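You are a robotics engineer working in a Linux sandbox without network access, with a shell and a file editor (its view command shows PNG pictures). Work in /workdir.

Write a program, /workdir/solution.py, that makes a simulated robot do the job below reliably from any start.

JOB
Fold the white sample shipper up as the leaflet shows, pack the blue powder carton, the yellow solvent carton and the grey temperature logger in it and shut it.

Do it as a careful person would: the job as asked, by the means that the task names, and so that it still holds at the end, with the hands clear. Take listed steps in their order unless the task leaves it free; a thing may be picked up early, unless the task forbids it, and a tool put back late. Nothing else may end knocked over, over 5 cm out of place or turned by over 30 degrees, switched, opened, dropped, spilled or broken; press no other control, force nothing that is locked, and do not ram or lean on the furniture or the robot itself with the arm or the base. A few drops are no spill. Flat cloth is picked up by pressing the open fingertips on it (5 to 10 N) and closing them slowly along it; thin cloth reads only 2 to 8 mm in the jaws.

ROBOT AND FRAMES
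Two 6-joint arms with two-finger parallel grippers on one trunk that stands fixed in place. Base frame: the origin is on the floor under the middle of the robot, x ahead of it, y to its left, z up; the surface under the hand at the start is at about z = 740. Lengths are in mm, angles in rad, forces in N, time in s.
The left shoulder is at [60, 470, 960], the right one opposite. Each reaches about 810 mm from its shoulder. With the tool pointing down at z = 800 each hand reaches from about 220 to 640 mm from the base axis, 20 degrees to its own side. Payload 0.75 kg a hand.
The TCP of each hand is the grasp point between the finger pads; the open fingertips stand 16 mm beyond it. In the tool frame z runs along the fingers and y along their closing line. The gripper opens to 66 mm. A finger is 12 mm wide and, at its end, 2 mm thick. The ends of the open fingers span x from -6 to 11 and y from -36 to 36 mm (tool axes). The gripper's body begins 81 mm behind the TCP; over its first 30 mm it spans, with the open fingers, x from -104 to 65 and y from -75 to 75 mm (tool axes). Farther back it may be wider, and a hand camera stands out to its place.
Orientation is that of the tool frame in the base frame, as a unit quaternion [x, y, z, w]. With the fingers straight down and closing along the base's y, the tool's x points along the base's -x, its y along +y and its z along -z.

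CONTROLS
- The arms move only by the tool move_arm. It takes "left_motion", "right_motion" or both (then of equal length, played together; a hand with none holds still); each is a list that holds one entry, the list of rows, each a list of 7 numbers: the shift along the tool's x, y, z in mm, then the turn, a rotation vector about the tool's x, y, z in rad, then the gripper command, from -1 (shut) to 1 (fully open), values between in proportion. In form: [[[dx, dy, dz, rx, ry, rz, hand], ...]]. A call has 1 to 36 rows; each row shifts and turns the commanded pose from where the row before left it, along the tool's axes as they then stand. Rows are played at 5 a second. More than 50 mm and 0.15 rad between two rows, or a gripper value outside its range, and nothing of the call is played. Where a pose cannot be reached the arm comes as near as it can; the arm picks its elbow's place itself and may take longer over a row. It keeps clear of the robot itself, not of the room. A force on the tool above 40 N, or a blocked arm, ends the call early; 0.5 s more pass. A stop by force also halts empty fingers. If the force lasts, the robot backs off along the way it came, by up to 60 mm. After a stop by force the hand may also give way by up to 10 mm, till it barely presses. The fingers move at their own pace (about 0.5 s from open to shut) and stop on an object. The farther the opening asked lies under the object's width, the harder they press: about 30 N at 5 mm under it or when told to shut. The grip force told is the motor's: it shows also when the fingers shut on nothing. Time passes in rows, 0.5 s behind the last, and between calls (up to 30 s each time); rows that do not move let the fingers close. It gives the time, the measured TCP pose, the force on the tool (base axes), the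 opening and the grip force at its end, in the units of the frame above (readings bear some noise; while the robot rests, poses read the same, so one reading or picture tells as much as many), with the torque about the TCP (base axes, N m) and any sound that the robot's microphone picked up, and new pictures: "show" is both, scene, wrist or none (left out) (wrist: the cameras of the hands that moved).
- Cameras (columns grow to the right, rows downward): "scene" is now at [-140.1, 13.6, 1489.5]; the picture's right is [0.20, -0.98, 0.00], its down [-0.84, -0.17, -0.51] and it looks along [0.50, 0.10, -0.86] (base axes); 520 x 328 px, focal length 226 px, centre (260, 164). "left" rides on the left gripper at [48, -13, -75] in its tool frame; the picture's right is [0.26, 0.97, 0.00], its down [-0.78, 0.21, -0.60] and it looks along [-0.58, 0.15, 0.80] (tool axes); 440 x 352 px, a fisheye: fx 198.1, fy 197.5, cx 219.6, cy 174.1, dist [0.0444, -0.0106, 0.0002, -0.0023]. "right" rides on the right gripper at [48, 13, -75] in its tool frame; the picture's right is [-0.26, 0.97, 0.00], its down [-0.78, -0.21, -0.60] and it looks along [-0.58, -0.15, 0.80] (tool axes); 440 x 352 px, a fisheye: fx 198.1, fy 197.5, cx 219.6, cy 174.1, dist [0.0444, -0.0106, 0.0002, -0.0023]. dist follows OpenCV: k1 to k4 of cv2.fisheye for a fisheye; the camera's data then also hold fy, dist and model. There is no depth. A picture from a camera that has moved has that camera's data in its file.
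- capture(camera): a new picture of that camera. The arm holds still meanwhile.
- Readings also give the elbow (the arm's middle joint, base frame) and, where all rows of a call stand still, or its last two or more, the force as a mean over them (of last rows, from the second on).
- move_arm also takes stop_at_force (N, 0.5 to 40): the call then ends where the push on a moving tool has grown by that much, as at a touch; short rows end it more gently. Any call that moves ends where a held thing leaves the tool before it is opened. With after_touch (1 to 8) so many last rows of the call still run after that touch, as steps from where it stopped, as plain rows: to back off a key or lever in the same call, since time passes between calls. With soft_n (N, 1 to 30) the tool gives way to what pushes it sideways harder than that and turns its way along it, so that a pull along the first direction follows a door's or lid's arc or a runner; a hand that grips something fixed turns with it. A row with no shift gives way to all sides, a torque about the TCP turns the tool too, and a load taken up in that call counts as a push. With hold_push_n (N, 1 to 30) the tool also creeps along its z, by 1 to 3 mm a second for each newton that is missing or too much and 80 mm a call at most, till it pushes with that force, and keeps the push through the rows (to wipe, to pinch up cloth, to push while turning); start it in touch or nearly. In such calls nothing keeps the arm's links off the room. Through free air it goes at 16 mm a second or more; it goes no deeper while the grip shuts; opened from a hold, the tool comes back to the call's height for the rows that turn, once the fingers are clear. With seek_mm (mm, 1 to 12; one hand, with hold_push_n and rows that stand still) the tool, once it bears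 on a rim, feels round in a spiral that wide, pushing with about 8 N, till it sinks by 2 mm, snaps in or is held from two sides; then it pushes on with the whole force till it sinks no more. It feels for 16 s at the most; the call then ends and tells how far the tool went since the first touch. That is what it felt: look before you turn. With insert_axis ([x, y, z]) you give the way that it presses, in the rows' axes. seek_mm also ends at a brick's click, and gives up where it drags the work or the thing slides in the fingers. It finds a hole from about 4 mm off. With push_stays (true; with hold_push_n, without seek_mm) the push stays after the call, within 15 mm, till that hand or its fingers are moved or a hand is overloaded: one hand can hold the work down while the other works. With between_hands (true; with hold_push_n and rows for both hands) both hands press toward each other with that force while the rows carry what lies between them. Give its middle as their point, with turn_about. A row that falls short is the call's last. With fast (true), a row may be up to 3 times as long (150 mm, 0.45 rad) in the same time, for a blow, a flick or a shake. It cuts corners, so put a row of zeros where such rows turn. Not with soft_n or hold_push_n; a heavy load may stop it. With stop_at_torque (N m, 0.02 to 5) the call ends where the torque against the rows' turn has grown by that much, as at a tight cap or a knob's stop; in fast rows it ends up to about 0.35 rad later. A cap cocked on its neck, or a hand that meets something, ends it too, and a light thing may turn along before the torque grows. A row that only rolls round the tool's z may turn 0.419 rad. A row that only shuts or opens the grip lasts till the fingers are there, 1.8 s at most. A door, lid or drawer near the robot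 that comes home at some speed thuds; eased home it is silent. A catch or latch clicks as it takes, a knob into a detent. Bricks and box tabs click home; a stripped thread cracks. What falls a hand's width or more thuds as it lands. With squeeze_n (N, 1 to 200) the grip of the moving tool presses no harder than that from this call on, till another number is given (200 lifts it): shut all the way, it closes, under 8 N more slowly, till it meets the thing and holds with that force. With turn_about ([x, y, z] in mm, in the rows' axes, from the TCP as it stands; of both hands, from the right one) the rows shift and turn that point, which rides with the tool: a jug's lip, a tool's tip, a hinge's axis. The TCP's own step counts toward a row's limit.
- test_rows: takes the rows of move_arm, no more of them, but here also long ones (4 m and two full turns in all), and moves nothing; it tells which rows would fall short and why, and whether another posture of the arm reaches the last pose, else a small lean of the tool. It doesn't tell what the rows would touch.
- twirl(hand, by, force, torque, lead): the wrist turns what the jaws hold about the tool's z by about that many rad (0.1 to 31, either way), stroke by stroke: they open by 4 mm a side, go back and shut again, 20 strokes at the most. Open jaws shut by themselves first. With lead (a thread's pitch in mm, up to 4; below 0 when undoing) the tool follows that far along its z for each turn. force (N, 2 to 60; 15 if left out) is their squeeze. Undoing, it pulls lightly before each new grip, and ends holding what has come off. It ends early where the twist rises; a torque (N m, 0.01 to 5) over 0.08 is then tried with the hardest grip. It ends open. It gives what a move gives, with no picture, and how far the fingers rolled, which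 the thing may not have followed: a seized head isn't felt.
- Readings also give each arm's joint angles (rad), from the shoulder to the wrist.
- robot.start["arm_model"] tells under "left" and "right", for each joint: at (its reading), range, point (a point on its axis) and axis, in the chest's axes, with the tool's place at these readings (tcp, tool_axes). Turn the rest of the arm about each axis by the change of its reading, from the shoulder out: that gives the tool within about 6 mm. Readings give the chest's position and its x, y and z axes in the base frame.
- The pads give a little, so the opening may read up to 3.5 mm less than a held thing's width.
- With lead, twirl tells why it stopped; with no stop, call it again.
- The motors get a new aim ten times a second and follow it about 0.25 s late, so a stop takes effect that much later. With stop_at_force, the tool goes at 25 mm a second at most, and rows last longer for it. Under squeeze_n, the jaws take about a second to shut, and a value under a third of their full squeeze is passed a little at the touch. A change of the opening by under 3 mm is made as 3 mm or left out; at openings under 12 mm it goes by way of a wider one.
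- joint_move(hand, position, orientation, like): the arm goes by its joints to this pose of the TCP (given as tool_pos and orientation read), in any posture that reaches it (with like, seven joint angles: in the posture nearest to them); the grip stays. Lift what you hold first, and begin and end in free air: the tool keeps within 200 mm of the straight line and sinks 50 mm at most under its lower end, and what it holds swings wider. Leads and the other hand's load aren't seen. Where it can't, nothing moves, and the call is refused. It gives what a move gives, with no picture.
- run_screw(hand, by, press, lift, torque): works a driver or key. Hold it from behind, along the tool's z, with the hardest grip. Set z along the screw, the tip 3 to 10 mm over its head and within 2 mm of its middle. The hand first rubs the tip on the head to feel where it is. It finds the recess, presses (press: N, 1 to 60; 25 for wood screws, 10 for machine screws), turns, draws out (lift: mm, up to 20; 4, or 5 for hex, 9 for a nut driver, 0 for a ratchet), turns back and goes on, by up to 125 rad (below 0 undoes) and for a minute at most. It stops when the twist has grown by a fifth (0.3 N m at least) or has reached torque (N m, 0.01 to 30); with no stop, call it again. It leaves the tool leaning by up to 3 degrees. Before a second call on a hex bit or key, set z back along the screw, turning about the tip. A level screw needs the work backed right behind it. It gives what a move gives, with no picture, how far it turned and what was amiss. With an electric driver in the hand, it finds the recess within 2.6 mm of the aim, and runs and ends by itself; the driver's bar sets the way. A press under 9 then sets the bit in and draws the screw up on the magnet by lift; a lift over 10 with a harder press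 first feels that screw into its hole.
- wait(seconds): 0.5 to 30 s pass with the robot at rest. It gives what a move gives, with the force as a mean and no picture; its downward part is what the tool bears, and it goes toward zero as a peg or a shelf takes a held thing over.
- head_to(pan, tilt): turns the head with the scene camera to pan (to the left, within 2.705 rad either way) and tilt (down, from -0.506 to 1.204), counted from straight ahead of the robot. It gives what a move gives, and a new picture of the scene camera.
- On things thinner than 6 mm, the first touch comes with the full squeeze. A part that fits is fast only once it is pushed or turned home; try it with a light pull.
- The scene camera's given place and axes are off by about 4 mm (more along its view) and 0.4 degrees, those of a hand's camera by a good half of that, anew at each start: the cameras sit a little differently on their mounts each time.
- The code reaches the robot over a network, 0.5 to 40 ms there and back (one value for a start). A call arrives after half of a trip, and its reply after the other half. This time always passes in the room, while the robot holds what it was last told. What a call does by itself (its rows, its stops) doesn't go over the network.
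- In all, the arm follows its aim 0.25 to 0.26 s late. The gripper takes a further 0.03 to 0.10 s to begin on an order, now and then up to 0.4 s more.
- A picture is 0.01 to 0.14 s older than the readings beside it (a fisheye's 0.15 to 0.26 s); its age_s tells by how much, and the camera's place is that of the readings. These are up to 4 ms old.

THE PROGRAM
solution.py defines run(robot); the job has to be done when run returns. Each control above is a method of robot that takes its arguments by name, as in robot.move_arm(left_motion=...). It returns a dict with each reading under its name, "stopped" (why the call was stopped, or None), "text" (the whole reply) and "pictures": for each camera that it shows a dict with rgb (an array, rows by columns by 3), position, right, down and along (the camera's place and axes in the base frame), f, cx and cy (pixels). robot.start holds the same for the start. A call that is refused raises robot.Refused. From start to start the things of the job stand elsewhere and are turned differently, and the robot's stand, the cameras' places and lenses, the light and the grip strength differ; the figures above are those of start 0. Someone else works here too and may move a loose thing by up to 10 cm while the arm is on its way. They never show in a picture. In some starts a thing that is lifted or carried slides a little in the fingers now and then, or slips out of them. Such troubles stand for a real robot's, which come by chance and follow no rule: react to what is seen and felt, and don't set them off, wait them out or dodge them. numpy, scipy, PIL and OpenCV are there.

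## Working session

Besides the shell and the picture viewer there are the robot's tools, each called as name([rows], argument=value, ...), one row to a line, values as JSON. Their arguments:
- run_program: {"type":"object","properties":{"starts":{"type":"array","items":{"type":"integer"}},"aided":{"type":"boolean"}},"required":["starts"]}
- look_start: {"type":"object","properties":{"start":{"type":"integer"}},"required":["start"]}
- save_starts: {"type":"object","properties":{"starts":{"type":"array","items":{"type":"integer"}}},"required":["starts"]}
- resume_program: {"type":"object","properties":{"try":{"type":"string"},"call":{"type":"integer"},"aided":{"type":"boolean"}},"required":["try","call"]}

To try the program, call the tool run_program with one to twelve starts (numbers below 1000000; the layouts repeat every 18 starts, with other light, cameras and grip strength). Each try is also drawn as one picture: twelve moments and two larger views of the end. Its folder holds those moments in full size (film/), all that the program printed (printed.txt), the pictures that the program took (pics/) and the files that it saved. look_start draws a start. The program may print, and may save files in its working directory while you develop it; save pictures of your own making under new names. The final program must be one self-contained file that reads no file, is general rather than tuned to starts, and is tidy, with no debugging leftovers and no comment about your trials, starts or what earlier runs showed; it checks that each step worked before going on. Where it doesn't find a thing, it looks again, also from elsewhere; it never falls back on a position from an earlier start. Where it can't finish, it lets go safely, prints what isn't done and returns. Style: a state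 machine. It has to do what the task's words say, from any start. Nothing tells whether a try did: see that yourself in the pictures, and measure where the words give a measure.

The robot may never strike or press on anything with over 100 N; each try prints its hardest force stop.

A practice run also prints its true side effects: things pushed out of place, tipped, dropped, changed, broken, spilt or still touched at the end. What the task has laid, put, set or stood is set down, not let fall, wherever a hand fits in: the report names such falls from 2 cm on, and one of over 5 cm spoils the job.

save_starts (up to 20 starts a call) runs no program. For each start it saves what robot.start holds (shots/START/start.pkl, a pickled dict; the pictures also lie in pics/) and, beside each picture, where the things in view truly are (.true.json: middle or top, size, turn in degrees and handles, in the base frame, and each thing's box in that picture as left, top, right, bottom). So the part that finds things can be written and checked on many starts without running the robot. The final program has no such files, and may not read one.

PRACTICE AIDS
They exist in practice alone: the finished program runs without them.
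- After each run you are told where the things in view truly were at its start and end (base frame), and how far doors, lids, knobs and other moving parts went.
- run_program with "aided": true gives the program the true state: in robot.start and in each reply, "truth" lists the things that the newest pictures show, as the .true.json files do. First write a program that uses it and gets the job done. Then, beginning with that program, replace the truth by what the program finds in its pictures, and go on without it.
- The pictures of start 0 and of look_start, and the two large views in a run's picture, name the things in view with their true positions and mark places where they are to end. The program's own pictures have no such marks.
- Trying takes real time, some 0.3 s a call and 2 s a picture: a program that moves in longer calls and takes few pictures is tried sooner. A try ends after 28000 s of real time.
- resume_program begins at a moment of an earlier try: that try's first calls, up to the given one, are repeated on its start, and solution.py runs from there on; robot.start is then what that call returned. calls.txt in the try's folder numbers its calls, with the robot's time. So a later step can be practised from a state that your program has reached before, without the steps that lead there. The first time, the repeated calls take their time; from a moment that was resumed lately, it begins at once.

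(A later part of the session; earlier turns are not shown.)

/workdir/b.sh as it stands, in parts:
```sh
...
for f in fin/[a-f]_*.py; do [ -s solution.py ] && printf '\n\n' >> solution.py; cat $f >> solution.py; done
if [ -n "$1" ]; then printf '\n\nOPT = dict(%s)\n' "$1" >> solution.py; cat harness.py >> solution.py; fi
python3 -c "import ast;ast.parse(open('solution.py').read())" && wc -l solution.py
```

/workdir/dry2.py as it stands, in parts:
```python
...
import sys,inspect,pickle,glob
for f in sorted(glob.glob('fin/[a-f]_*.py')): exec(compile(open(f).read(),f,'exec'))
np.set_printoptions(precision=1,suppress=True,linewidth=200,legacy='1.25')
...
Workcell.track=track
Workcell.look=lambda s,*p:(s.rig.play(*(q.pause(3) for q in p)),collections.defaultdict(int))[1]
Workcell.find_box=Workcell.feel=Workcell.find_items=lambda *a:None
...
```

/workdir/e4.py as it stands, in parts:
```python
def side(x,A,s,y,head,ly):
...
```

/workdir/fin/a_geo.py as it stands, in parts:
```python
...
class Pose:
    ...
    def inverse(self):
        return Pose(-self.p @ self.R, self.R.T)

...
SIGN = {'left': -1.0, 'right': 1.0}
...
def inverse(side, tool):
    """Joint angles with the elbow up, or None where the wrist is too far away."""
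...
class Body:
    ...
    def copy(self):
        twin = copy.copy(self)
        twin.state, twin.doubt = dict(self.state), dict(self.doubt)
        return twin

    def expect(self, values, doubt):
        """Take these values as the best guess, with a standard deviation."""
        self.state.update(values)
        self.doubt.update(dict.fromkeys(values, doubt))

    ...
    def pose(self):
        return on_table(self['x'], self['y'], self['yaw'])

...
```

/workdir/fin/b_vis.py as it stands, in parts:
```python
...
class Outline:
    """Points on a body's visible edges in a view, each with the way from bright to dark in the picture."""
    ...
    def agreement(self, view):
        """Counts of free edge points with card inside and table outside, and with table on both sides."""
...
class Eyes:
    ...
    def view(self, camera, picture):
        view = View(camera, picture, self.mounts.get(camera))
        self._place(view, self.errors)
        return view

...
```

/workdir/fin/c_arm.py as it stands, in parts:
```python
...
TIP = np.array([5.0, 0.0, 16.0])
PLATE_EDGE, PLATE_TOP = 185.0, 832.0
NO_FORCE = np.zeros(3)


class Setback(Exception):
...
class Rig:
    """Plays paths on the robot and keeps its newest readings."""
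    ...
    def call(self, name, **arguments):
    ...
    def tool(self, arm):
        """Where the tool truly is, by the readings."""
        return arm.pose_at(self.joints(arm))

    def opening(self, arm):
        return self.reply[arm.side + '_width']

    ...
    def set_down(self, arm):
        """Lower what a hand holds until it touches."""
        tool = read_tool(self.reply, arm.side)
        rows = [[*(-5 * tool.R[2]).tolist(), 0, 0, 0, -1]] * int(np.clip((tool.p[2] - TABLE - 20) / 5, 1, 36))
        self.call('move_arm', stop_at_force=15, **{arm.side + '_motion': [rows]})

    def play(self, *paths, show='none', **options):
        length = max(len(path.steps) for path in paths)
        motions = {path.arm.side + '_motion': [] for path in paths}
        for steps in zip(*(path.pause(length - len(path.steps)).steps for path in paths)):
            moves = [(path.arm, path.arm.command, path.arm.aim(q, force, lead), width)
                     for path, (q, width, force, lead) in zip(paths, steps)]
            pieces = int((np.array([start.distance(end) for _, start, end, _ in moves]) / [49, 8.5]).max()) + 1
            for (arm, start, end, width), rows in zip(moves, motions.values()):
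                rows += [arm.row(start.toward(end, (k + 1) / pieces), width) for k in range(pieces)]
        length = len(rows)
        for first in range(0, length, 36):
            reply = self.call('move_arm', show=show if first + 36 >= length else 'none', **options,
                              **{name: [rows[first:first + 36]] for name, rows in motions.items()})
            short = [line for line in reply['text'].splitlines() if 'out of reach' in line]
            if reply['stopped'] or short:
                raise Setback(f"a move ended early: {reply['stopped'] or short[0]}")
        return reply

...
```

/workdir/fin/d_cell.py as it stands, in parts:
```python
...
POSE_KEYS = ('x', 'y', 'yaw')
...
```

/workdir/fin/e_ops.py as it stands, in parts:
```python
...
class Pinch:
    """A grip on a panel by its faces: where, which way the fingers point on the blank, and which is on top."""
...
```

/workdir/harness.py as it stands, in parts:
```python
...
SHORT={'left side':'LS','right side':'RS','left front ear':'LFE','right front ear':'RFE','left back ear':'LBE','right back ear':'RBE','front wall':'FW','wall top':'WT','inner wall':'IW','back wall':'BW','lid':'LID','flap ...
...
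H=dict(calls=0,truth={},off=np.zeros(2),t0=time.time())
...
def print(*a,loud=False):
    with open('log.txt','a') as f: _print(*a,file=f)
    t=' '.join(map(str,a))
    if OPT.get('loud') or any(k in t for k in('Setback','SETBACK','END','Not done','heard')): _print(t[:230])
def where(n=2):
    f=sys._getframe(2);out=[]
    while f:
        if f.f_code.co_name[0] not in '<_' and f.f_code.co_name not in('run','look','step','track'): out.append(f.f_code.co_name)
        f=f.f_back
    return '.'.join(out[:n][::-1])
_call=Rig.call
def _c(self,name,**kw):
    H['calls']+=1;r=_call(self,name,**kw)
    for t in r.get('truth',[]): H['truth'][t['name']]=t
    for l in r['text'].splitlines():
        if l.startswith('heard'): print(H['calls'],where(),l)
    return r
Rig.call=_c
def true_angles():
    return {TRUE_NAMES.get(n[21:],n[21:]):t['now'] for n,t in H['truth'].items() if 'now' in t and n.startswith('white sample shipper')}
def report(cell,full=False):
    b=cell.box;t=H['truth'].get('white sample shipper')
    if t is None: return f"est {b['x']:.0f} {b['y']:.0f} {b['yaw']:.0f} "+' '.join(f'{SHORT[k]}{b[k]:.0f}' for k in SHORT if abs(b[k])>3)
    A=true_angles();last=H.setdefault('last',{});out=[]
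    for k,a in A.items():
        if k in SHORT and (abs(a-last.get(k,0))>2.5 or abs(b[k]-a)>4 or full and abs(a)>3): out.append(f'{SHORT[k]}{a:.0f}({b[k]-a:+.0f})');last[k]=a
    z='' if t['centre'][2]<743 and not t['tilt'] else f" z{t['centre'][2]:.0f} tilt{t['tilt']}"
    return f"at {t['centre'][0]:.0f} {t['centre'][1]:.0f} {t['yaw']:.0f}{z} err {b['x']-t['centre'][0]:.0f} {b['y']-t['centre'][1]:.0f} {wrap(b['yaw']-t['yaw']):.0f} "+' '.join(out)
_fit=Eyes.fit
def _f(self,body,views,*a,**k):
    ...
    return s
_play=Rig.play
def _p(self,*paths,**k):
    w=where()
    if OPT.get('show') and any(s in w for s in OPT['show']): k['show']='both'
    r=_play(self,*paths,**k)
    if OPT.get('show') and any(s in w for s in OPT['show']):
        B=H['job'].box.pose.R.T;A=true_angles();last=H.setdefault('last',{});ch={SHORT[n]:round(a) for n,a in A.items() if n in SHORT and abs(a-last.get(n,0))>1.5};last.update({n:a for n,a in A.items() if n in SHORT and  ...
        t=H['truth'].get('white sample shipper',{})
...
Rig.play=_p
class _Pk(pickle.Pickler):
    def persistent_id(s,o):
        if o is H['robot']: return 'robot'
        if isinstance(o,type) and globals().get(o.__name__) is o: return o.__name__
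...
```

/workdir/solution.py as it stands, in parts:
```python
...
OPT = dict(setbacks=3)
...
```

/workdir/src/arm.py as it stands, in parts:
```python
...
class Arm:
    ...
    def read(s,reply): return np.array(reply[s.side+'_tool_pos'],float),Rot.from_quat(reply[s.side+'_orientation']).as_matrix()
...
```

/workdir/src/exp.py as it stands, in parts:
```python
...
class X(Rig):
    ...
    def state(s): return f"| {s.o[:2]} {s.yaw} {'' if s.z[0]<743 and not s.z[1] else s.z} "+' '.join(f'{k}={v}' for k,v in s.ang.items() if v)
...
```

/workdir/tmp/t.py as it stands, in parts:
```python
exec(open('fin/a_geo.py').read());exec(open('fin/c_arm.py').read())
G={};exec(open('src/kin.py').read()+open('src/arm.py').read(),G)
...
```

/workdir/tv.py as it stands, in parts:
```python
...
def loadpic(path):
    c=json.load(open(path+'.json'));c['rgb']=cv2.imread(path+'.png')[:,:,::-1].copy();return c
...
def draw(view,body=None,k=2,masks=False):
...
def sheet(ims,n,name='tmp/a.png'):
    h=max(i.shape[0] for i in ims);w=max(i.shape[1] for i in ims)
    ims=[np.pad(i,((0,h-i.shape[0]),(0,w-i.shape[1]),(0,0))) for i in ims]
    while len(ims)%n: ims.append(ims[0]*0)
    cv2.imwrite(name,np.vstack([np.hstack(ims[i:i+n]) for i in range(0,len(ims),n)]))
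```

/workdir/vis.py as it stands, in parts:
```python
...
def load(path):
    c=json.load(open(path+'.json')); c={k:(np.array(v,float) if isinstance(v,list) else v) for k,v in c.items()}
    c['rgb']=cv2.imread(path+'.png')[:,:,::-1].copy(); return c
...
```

View /workdir/tmp/a.png

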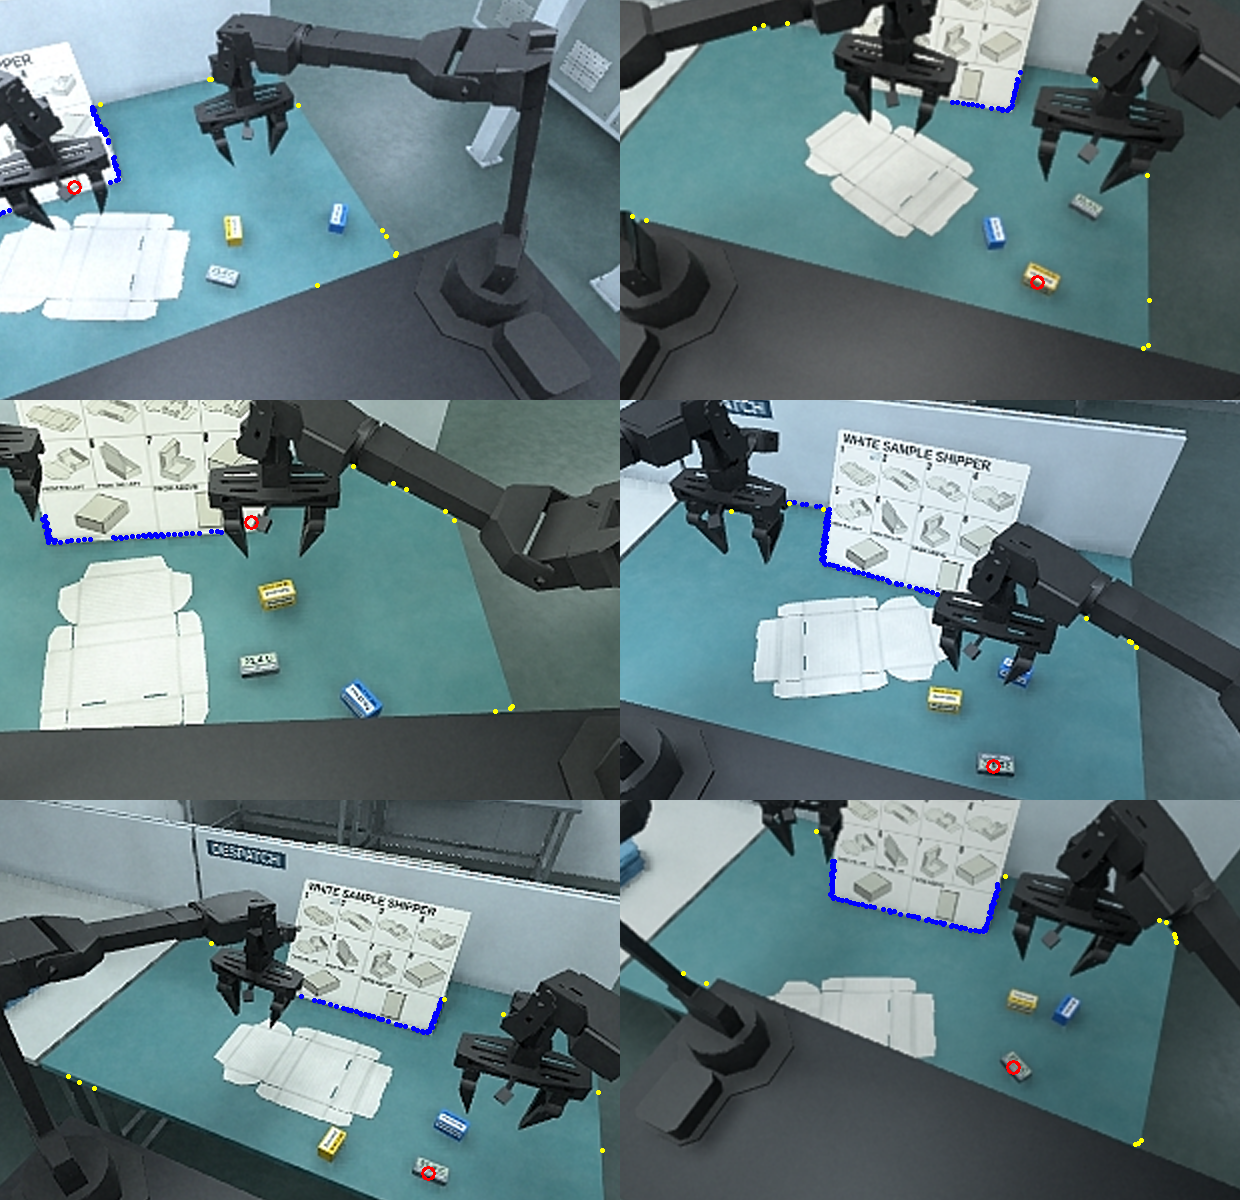

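```bash
cd /workdir && python3 - <<'E'
p='fin/c_arm.py';s=open(p).read()
s=s.replace("NO_FORCE = np.zeros(3)\n","NO_FORCE = np.zeros(3)\nROWS_PER_CALL = 36\n")
old=s[s.index("        length = len(rows)\n"):s.index("            short = [line")]
new="""        while rows:
            part = {name: [rows[:ROWS_PER_CALL]] for name, rows in motions.items()}
            for rows in motions.values():
                del rows[:ROWS_PER_CALL]
            reply = self.call('move_arm', show='none' if rows else show, **options, **part)
"""
s=s.replace(old,new)
s=s.replace("/ 5, 1, 36))","/ 5, 1, ROWS_PER_CALL))")
open(p,'w').write(s)
p='harness.py';s=open(p).read()
old=s[s.index("def _c(self"):s.index("def true_angles")]
new='''def _c(self,name,**kw):
    w=where(3);shown=name=='move_arm' and any(s in w for s in OPT.get('show',()))
    if shown: kw['show']='both'
    H['calls']+=1;r=_call(self,name,**kw)
    for t in r.get('truth',[]): H['truth'][t['name']]=t
    for c,p in r.get('pictures',{}).items():
        pickle.dump({**p,'rgb':cv2.imencode('.png',p['rgb'])[1]},open(f"c{H['calls']}_{c}.pic",'wb'))
    H.setdefault('ring',[]);H['last_reply']={k:v for k,v in r.items() if k not in('pictures','truth')}
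    with open('replies.pkl','ab') as f: pickle.dump((H['calls'],name,w,kw,H['last_reply'],r.get('truth')),f)
    for l in r['text'].splitlines():
        if l.startswith('heard'): print(H['calls'],where(),l)
    if shown:
        b=H['job'].box.pose;A=true_angles();last=H.setdefault('last',{});ch={SHORT[n]:round(a) for n,a in A.items() if n in SHORT and abs(a-last.get(n,0))>1.5};last.update({n:a for n,a in A.items() if n in SHORT and SHORT[n] in ch})
        t=H['truth'].get('white sample shipper',{})
        print(H['calls'],' >',where(2),*[f"{a.side[0]} {b.inverse()@(self.tool(a)@TIP)} F{(b.R.T@self.reply[a.side+'_contact_force']).round()} w{self.opening(a)}" for a in self.arms if a.side+'_motion' in kw],*[f'{v:.0f}' for v in (*t.get('centre',[]),t.get('yaw',0),t.get('tilt',0))],*[f'{k}{v}' for k,v in ch.items()])
    return r
Rig.call=_c
'''
s=s.replace(old,new)
old=s[s.index("_play=Rig.play"):s.index("class _Pk")]
new='''_play=Rig.play
def _p(self,*paths,**k):
    global ROWS_PER_CALL
    ROWS_PER_CALL=OPT.get('split',36) if any(s in where(3) for s in OPT.get('show',())) else 36
    return _play(self,*paths,**k)
Rig.play=_p
'''
s=s.replace(old,new)
s=s.replace("not in('run','look','step','track')","not in('run','look','step','track','play')")
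open(p,'w').write(s)
E
cat > mo.py <<'E'
"""mo.py RUN scale cols 214r 214s ... -> tmp/a.png (pictures saved by the harness, by call number)"""
import sys,cv2,pickle,numpy as np
d=sys.argv[1];k=float(sys.argv[2]);n=int(sys.argv[3]);ims=[]
for f in sys.argv[4:]:
    cam={'r':'right','l':'left','s':'scene','S':'scene'}[f[-1]]
    im=cv2.imdecode(pickle.load(open(f'runs/{d}/c{f[:-1]}_{cam}.pic','rb'))['rgb'],1)[:,:,::-1]
    if f[-1]=='s': im=cv2.resize(im[110:260,195:382],(440,352),interpolation=cv2.INTER_CUBIC)
    elif f[-1]=='S': im=cv2.resize(im[:,55:465],(440,352))
    else: im=im[::-1,::-1]
    im=cv2.resize((255*(im/255.)**.8).astype(np.uint8),None,fx=k,fy=k,interpolation=cv2.INTER_CUBIC);cv2.putText(im,f,(3,14),0,.5,(0,255,255),1);ims.append(im)
while len(ims)%n: ims.append(ims[0]*0)
cv2.imwrite('tmp/a.png',np.vstack([np.hstack(ims[i:i+n]) for i in range(0,len(ims),n)]))
E
ls runs/042_start1/pics | grep png | tail -32 | tr '\n' ' '; echo; grep -v "miss\|stroke" runs/042_start11/log.txt | sed -n '/FRONT_WALL/,$p' | cut -c1-170; grep -B1 -A3 "match" runs/042_start10/log.txt | head -12 | cut -c1-170
```

```text
206_scene.png 208_right.png 208_scene.png 210_left.png 210_scene.png 215_left.png 215_scene.png 216_left.png 216_scene.png 221_left.png 221_scene.png 224_left.png 224_scene.png 228_left.png 228_scene.png 229_left.png 229_scene.png 231_right.png 231_scene.png 238_right.png 238_scene.png 244_scene.png 249_scene.png 254_scene.png 260_scene.png 265_scene.png 271_scene.png 276_scene.png 282_scene.png 287_scene.png 292_scene.png 298_scene.png 
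== 151 FRONT_WALL t=467 real=392
152 rock.take 247-0 at 373 36 0 err 4 1 0 
156 front_wall.rock 253-0 253-0 210-19 at 377 16 -3 err 4 3 -0 LS76(+0)
156 SETBACK [('front_wall', 1603)]
Setback while raising the front wall: the front wall stays down.
162 recover.find_box 215-0 at 377 16 -3 err 2 0 -0 
167 recover.inspect 520-0 521-0 518-0 437-0 at 377 16 -3 err 3 0 -0 IW1(+12) WT1(-11)
167 recover.inspect 514-0 at 377 16 -3 err 3 0 -0 IW1(+11) WT1(-11)
== 167 FRONT_WALL t=518 real=424
174 rock.take 262-0 at 371 38 0 err 5 0 0 IW1(+10) WT1(-12)
178 front_wall.rock 256-0 258-0 257-0 at 373 27 -2 err 4 1 0 IW1(+10) WT1(-12) FW12(+2)
179 front_wall.hold_down 313-0 at 373 27 -2 err 3 -1 0 IW1(+10) WT1(-11)
181 front_wall 244-0 at 374 25 -2 err 1 -0 0 IW1(+10) WT1(-12)
182 SETBACK [('front_wall', 1623), ('play', 975)]
Setback while raising the front wall: a move ended early: stopped in row 35 (right hand): the force on the tool passed its limit at 40 N (the readings are from after the 
188 recover.find_box 163-56 at 373 85 -2 err 7 2 0 IW21(-9) WT28(-39) FW51(-37) LFE89(-3) LS80(-6)
193 recover.inspect 468-1 471-1 469-0 461-1 at 373 85 -2 err 4 1 0 IW21(+23) WT28(-25)
193 recover.inspect 485-1 at 373 85 -2 err 4 1 0 IW21(+22) WT28(-25)
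== 193 FRONT_WALL t=608 real=495
200 front_wall.hold_down 270-0 at 371 47 0 err 4 -2 -0 IW21(+18) WT28(-30) FW40(+8)
202 front_wall 224-0 at 372 45 0 err 2 -3 -0 IW21(+19) WT28(-29) FW41(+7)
204 SETBACK [('front_wall', 1626)]
Setback while raising the front wall: the inner wall is not folded against the front wall.
210 recover.find_box 218-0 at 369 65 0 err 2 -0 -0 IW16(+25) WT20(-19) FW51(-2)
215 recover.inspect 526-0 527-0 526-0 482-4 at 369 65 0 err 3 0 -1 IW16(+22) WT20(-23)
215 recover.inspect 529-0 at 369 65 0 err 3 0 -1 IW16(+21) WT20(-23)
== 215 FRONT_WALL t=680 real=556
222 front_wall.hold_down 278-1 at 370 45 0 err 4 -2 -0 IW21(+16) WT25(-31) FW39(+10)
224 front_wall 204-0 at 372 42 0 err 1 -1 -1 IW21(+17) WT25(-30) FW40(+9)
226 SETBACK [('front_wall', 1626)]
the inner wall is not folded against the front wall
halted
END t=717 real=600 at 372 43 0 z744 tilt2 err 1 -2 -1 RFE88(-1) IW9(+28) WT6(-11) FW85(-36) RS79(-0) RBE86(+0) LFE89(-1) LS80(-1) LBE86(+0)
13 items blue 430 -104 75 (err -3 4 1) yell 514 -32 12 (err -0 2 3) logg 382 55 150 (err -1 3 0)
14 match 0.10 blue 439 -107 72 (err 6 1 -2)
14 SETBACK [('clear', 1479), ('run', 1368)]
Setback while moving the items out of the way: the blue carton is not where it was.
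20 recover.find_box 212-0 at 465 260 -13 err 0 0 0 
--
21 items blue 430 -104 75 (err -3 4 1) yell 513 -31 12 (err -1 3 3) logg 382 55 153 (err -1 3 3)
22 match 0.29 blue 439 -106 72 (err 6 2 -2)
22 SETBACK [('clear', 1479), ('run', 1368)]
Setback while moving the items out of the way: the blue carton is not where it was.
28 recover.find_box 211-0 at 465 260 -13 err 0 -0 0 
--
```

```bash
cd /workdir && ls runs/042_start10/pics | grep "right.png" | tr '\n' ' '; ls runs/042_start11/pics | grep "right.png" | tail -14| tr '\n' ' '; python3 - <<'E'
import cv2,numpy as np,glob
def L(f,sc=False):
    im=cv2.imread(f)
    im=cv2.resize(im[110:260,195:382],(440,352),interpolation=cv2.INTER_CUBIC) if sc else im[::-1,::-1]
    return im
r10=sorted(glob.glob('runs/042_start10/pics/*_right.png'))
ims=[L('runs/042_start1/pics/231_right.png'),L('runs/042_start1/pics/238_right.png'),L('runs/042_start1/pics/238_scene.png',1),L('runs/042_start1/pics/244_scene.png',1),L(r10[4]),L(r10[5])]
cv2.imwrite('tmp/a.png',np.vstack([np.hstack(ims[:3]),np.hstack(ims[3:])]))
E
```

```text
000_right.png 011_right.png 012_right.png 014_right.png 019_right.png 028_right.png 037_right.png 046_right.png 152_right.png 154_right.png 183_right.png 186_right.png 190_right.png 199_right.png 209_right.png 212_right.png 216_right.png 220_right.png 231_right.png 234_right.png 238_right.png 242_right.png 
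```

View /workdir/tmp/a.png

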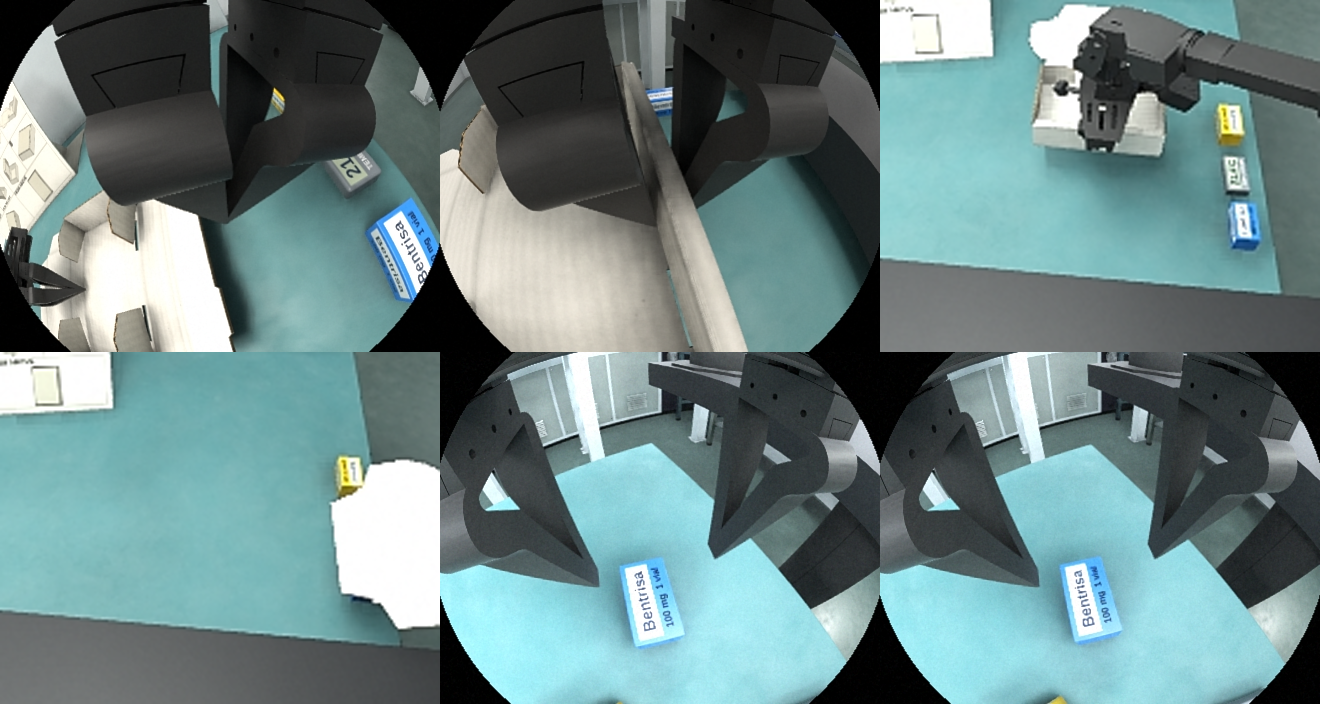

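```bash
cd /workdir && cat > tmp/ld.py <<'E'
import sys,glob,pickle
for f in sorted(glob.glob('fin/[a-f]_*.py')): exec(compile(open(f).read(),f,'exec'))
exec(open('tv.py').read().split('\n',2)[2]);import json
class _Un(pickle.Unpickler):
    def persistent_load(s,k): return None if k=='robot' else globals()[k]
    def find_class(s,m,n): return globals()[n] if n in globals() and not m.startswith(('numpy','collections','builtins')) else super().find_class(m,n)
def snap(run,k): return _Un(open(f'runs/{run}/snap{k}.pkl','rb')).load()[0]
def pic(run,k,cam):
    p=pickle.load(open(f'runs/{run}/c{k}_{cam}.pic','rb'));p['rgb']=cv2.imdecode(p['rgb'],1);return p
def replies(run):
    out={};f=open(f'runs/{run}/replies.pkl','rb')
    while True:
        try: r=pickle.load(f);out[r[0]]=r[1:]
        except EOFError: return out
E
cat > tmp/v.py <<'E'
exec(open('tmp/ld.py').read())
J=snap('042_start1',108)
for arm,end,y,st in ((J.right,'front',-89,(370,-22,0)),(J.left,'back',86,(375,40,0))):
  J.box.expect(dict(zip(POSE_KEYS,st)),1);arm.offsets=np.zeros(6)
  for side,sign in SIGN.items():
    ear=f'{side} {end} ear';p=Pinch(J,arm,ear,(sign*111.5,y),90+90*sign,arm.sign)
    for ch,b in (({side+' side':78},45),({side+' side':85},0),({side+' side':85,ear:75},0),({side+' side':85,ear:150},0)):
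        print(ear,b,inverse(arm.side,p.pose(ch,b)).round(),p.pose(ch,b).p.round())
for f in ('042_start10/pics/019_right','039_start0/pics/019_right'):
    p=loadpic('runs/'+f);v=J.eyes.view('right',p)
    sm=cv2.GaussianBlur(v.rgb,(0,0),1)
    pts={'042':[(215,75),(200,90),(300,60)],'039':[(222,110),(215,85),(300,60)]}[f[:3]]
    print([sm[y,x].round() for x,y in pts])
E
python3 tmp/v.py
```

```text
left front ear 45 [ 65.  21. 110. -16.  45. 166.] [ 266. -116.  826.]
left front ear 0 [ 60.  29. 107.  -6.  42. 155.] [ 280. -116.  782.]
left front ear 0 [58. 34. 95. -6. 48. 77.] [317. -88. 786.]
left front ear 0 [62. 39. 86. -6. 53.  6.] [299. -44. 784.]
right front ear 45 [ 39.  58.  40.   7.  91. -52.] [ 475. -106.  826.]
right front ear 0 [ 41.  53.  59.   3.  72. -50.] [ 460. -106.  782.]
right front ear 0 [45. 51. 62.  4. 71. 28.] [433. -85. 785.]
right front ear 0 [ 46.  60.  45.   4.  79. 105.] [446. -53. 784.]
left back ear 45 [ 64.  20. 113. -16.  43. 165.] [270. 131. 826.]
left back ear 0 [ 59.  27. 109.  -7.  41. 154.] [285. 131. 782.]
left back ear 0 [57. 32. 99. -6. 46. 75.] [319. 105. 785.]
left back ear 0 [61. 36. 91. -6. 50.  5.] [302.  65. 784.]
right back ear 45 [ 37.  56.  44.   7.  89. -52.] [479. 121. 826.]
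right back ear 0 [ 40.  51.  62.   3.  71. -50.] [465. 121. 782.]
right back ear 0 [43. 50. 64.  4. 69. 26.] [441. 102. 784.]
right back ear 0 [ 44.  57.  51.   4.  76. 103.] [453.  74. 783.]
[array([182., 243., 250.], dtype=float32), array([146., 213., 235.], dtype=float32), array([156., 230., 239.], dtype=float32)]
[array([ 95., 178., 244.], dtype=float32), array([109., 181., 235.], dtype=float32), array([136., 193., 196.], dtype=float32)]
```

```bash
cd /workdir && grep -v "miss\|stroke" runs/042_start12/log.txt | sed -n '/FRONT_EARS/,$p' | cut -c1-170 | head -24; ls runs/042_start12/snap*|tr '\n' ' '; ls runs/042_start12/pics | grep png | sed -n '/^17[0-9]\|^18[0-9]/p' | tr '\n' ' '
```

```text
== 121 FRONT_EARS t=335 real=268
158 front_ears.hold_down 206-0 at 372 -24 -3 err 0 3 1 
159 SETBACK [('front_ears', 1569), ('ears', 1561), ('take', 1295), ('route', 1151)]
Setback while folding the front ears in: the right arm does not reach [ 251. -110.  822.].
165 recover.find_box 160-0 at 366 -14 -2 err -1 3 0 
170 recover.inspect 377-0 377-0 380-0 376-0 at 366 -14 -2 err -1 4 0 LFE-0(+83)
170 recover.inspect 382-0 381-0 381-0 381-0 at 366 -14 -2 err -1 4 0 LFE-0(+83)
170 recover.inspect 380-0 at 366 -14 -2 err -1 4 0 LFE-0(+83)
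== 170 FRONT_EARS t=443 real=358
177 front_ears.hold_down 194-0 at 370 -22 -1 err -1 4 1 LFE-0(+83)
179 ears.take 241-0 at 370 -22 -1 err 1 2 1 LFE-0(+82)
184 ears.fold 199-0 171-6 165-16 at 371 -22 -1 err -1 3 1 RFE87(-0) LFE-0(+82)
== 186 BACK_EARS t=500 real=396
193 back_ears.hold_down 286-0 at 378 32 0 err -1 2 1 LFE-0(+80)
196 ears.take 179-0 at 379 34 0 err 0 3 1 LFE-0(+80)
197 SETBACK [('back_ears', 1577), ('ears', 1561), ('take', 1300), ('play', 975)]
Setback while folding the back ears in: a move ended early: left hand out of reach, approached as far as the arm can: row 3 (row 3: the arm would meet the robot's body; s
203 recover.find_box 160-0 at 372 19 -1 err -1 3 1 LFE-0(+80)
208 recover.inspect 389-0 389-0 390-0 387-0 at 372 19 -1 err -0 4 1 LFE-0(+80)
208 recover.inspect 390-0 390-0 389-0 390-0 at 372 19 -1 err -1 4 1 LFE-0(+81)
208 recover.inspect 390-0 at 372 19 -1 err -1 4 1 LFE-0(+81)
== 208 BACK_EARS t=566 real=446
215 back_ears.hold_down 281-0 at 375 36 0 err -1 2 0 LFE-0(+80)
218 ears.take 179-0 at 375 36 0 err 0 4 0 LFE-0(+80)
runs/042_start12/snap0.pkl runs/042_start12/snap12.pkl runs/042_start12/snap121.pkl runs/042_start12/snap170.pkl runs/042_start12/snap18.pkl runs/042_start12/snap186.pkl runs/042_start12/snap208.pkl runs/042_start12/snap24.pkl runs/042_start12/snap3.pkl runs/042_start12/snap33.pkl runs/042_start12/snap34.pkl runs/042_start12/snap83.pkl 172_left.png 172_right.png 172_scene.png 174_left.png 174_scene.png 181_scene.png 182_left.png 182_scene.png 184_right.png 184_scene.png 186_scene.png 187_left.png 187_right.png 187_scene.png 
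```

```bash
cd /workdir && cat > tmp/v.py <<'E'
exec(open('tmp/ld.py').read())
J=snap('042_start12',170);ims=[]
for f,c in (('182_left','left'),('184_right','right'),('186_scene','scene')):
    v=J.eyes.view(c,loadpic('runs/042_start12/pics/'+f))
    b=J.box.copy();b.state['left front ear']=0
    for m in (False,True):
        im=draw(v,b,k=1 if c!='scene' else 3,masks=m)
        ims.append(im if c!='scene' else im[360:712,640:1080])
    print(c,[np.round(Outline(v,b,{'left front ear':a}).agreement(v)) for a in (0,40,85)])
sheet(ims[0::2]+ims[1::2],3)
E
python3 tmp/v.py
```

```text
left [array([81.,  0.], dtype=float32), array([76.,  1.], dtype=float32), array([81.,  0.], dtype=float32)]
right [array([139.,   0.], dtype=float32), array([139.,   0.], dtype=float32), array([139.,   0.], dtype=float32)]
scene [array([165.,   0.], dtype=float32), array([166.,   0.], dtype=float32), array([166.,   0.], dtype=float32)]
```

View /workdir/tmp/a.png

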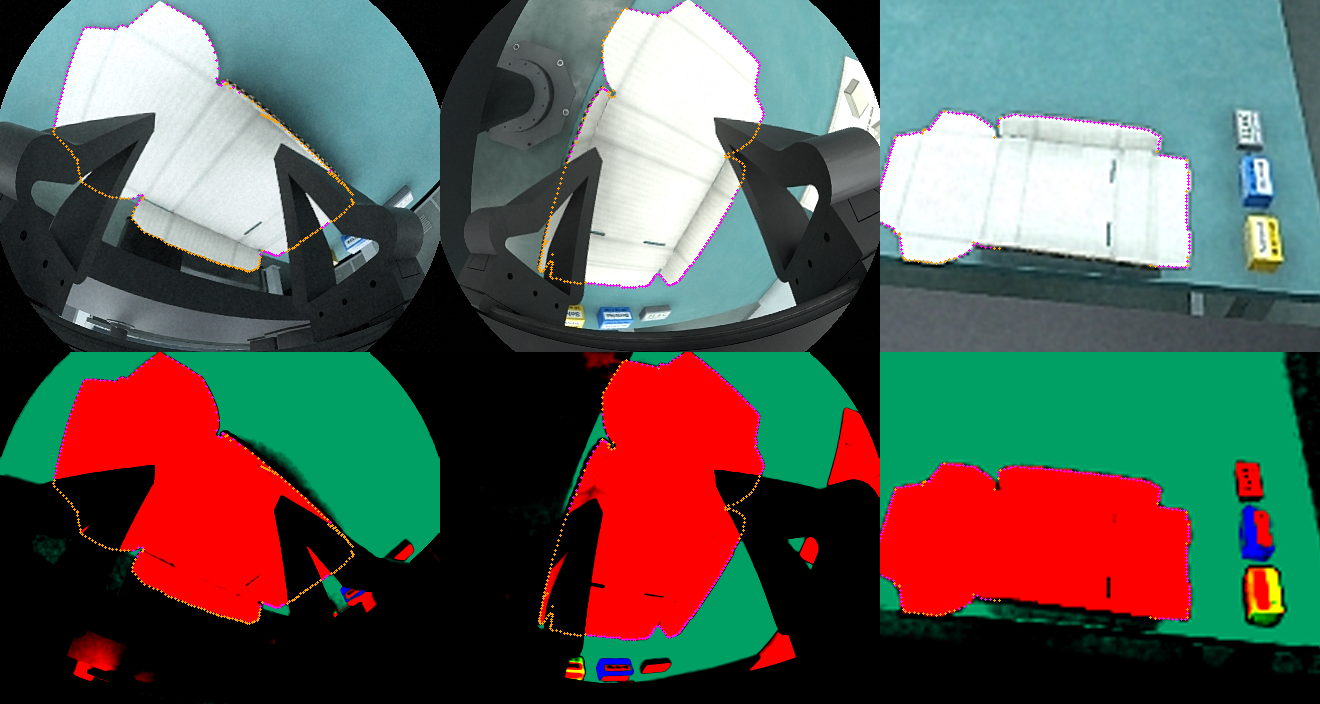

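```bash
cd /workdir && cat > tmp/v.py <<'E'
exec(open('tmp/ld.py').read())
J=snap('042_start10',12);ims=[]
for f in ('042_start10/pics/019_right','042_start10/pics/028_right'):
    v=J.eyes.view('right',loadpic('runs/'+f));sm=cv2.GaussianBlur(v.rgb,(0,0),1)
    print([sm[y,x].round() for x,y in [(200,75),(203,85),(213,135),(240,70),(300,60),(150,40),(200,170)]])
    r,g,b=np.moveaxis(sm+4,-1,0);cold=np.log(b/g)
    ims+=[draw(v,k=2)[60:330,300:600],draw(v,k=2,masks=True)[60:330,300:600],cv2.resize(cv2.cvtColor((cold*800).clip(0,255).astype(np.uint8),cv2.COLOR_GRAY2BGR),None,fx=2,fy=2)[60:330,300:600]]
sheet(ims,3)
E
python3 tmp/v.py
```

```text
[array([186., 251., 255.], dtype=float32), array([167., 241., 255.], dtype=float32), array([122., 192., 217.], dtype=float32), array([242., 254., 255.], dtype=float32), array([156., 230., 239.], dtype=float32), array([162., 231., 239.], dtype=float32), array([141., 213., 223.], dtype=float32)]
[array([173., 236., 254.], dtype=float32), array([156., 228., 254.], dtype=float32), array([118., 179., 194.], dtype=float32), array([231., 251., 254.], dtype=float32), array([150., 221., 231.], dtype=float32), array([157., 222., 228.], dtype=float32), array([137., 207., 216.], dtype=float32)]
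```

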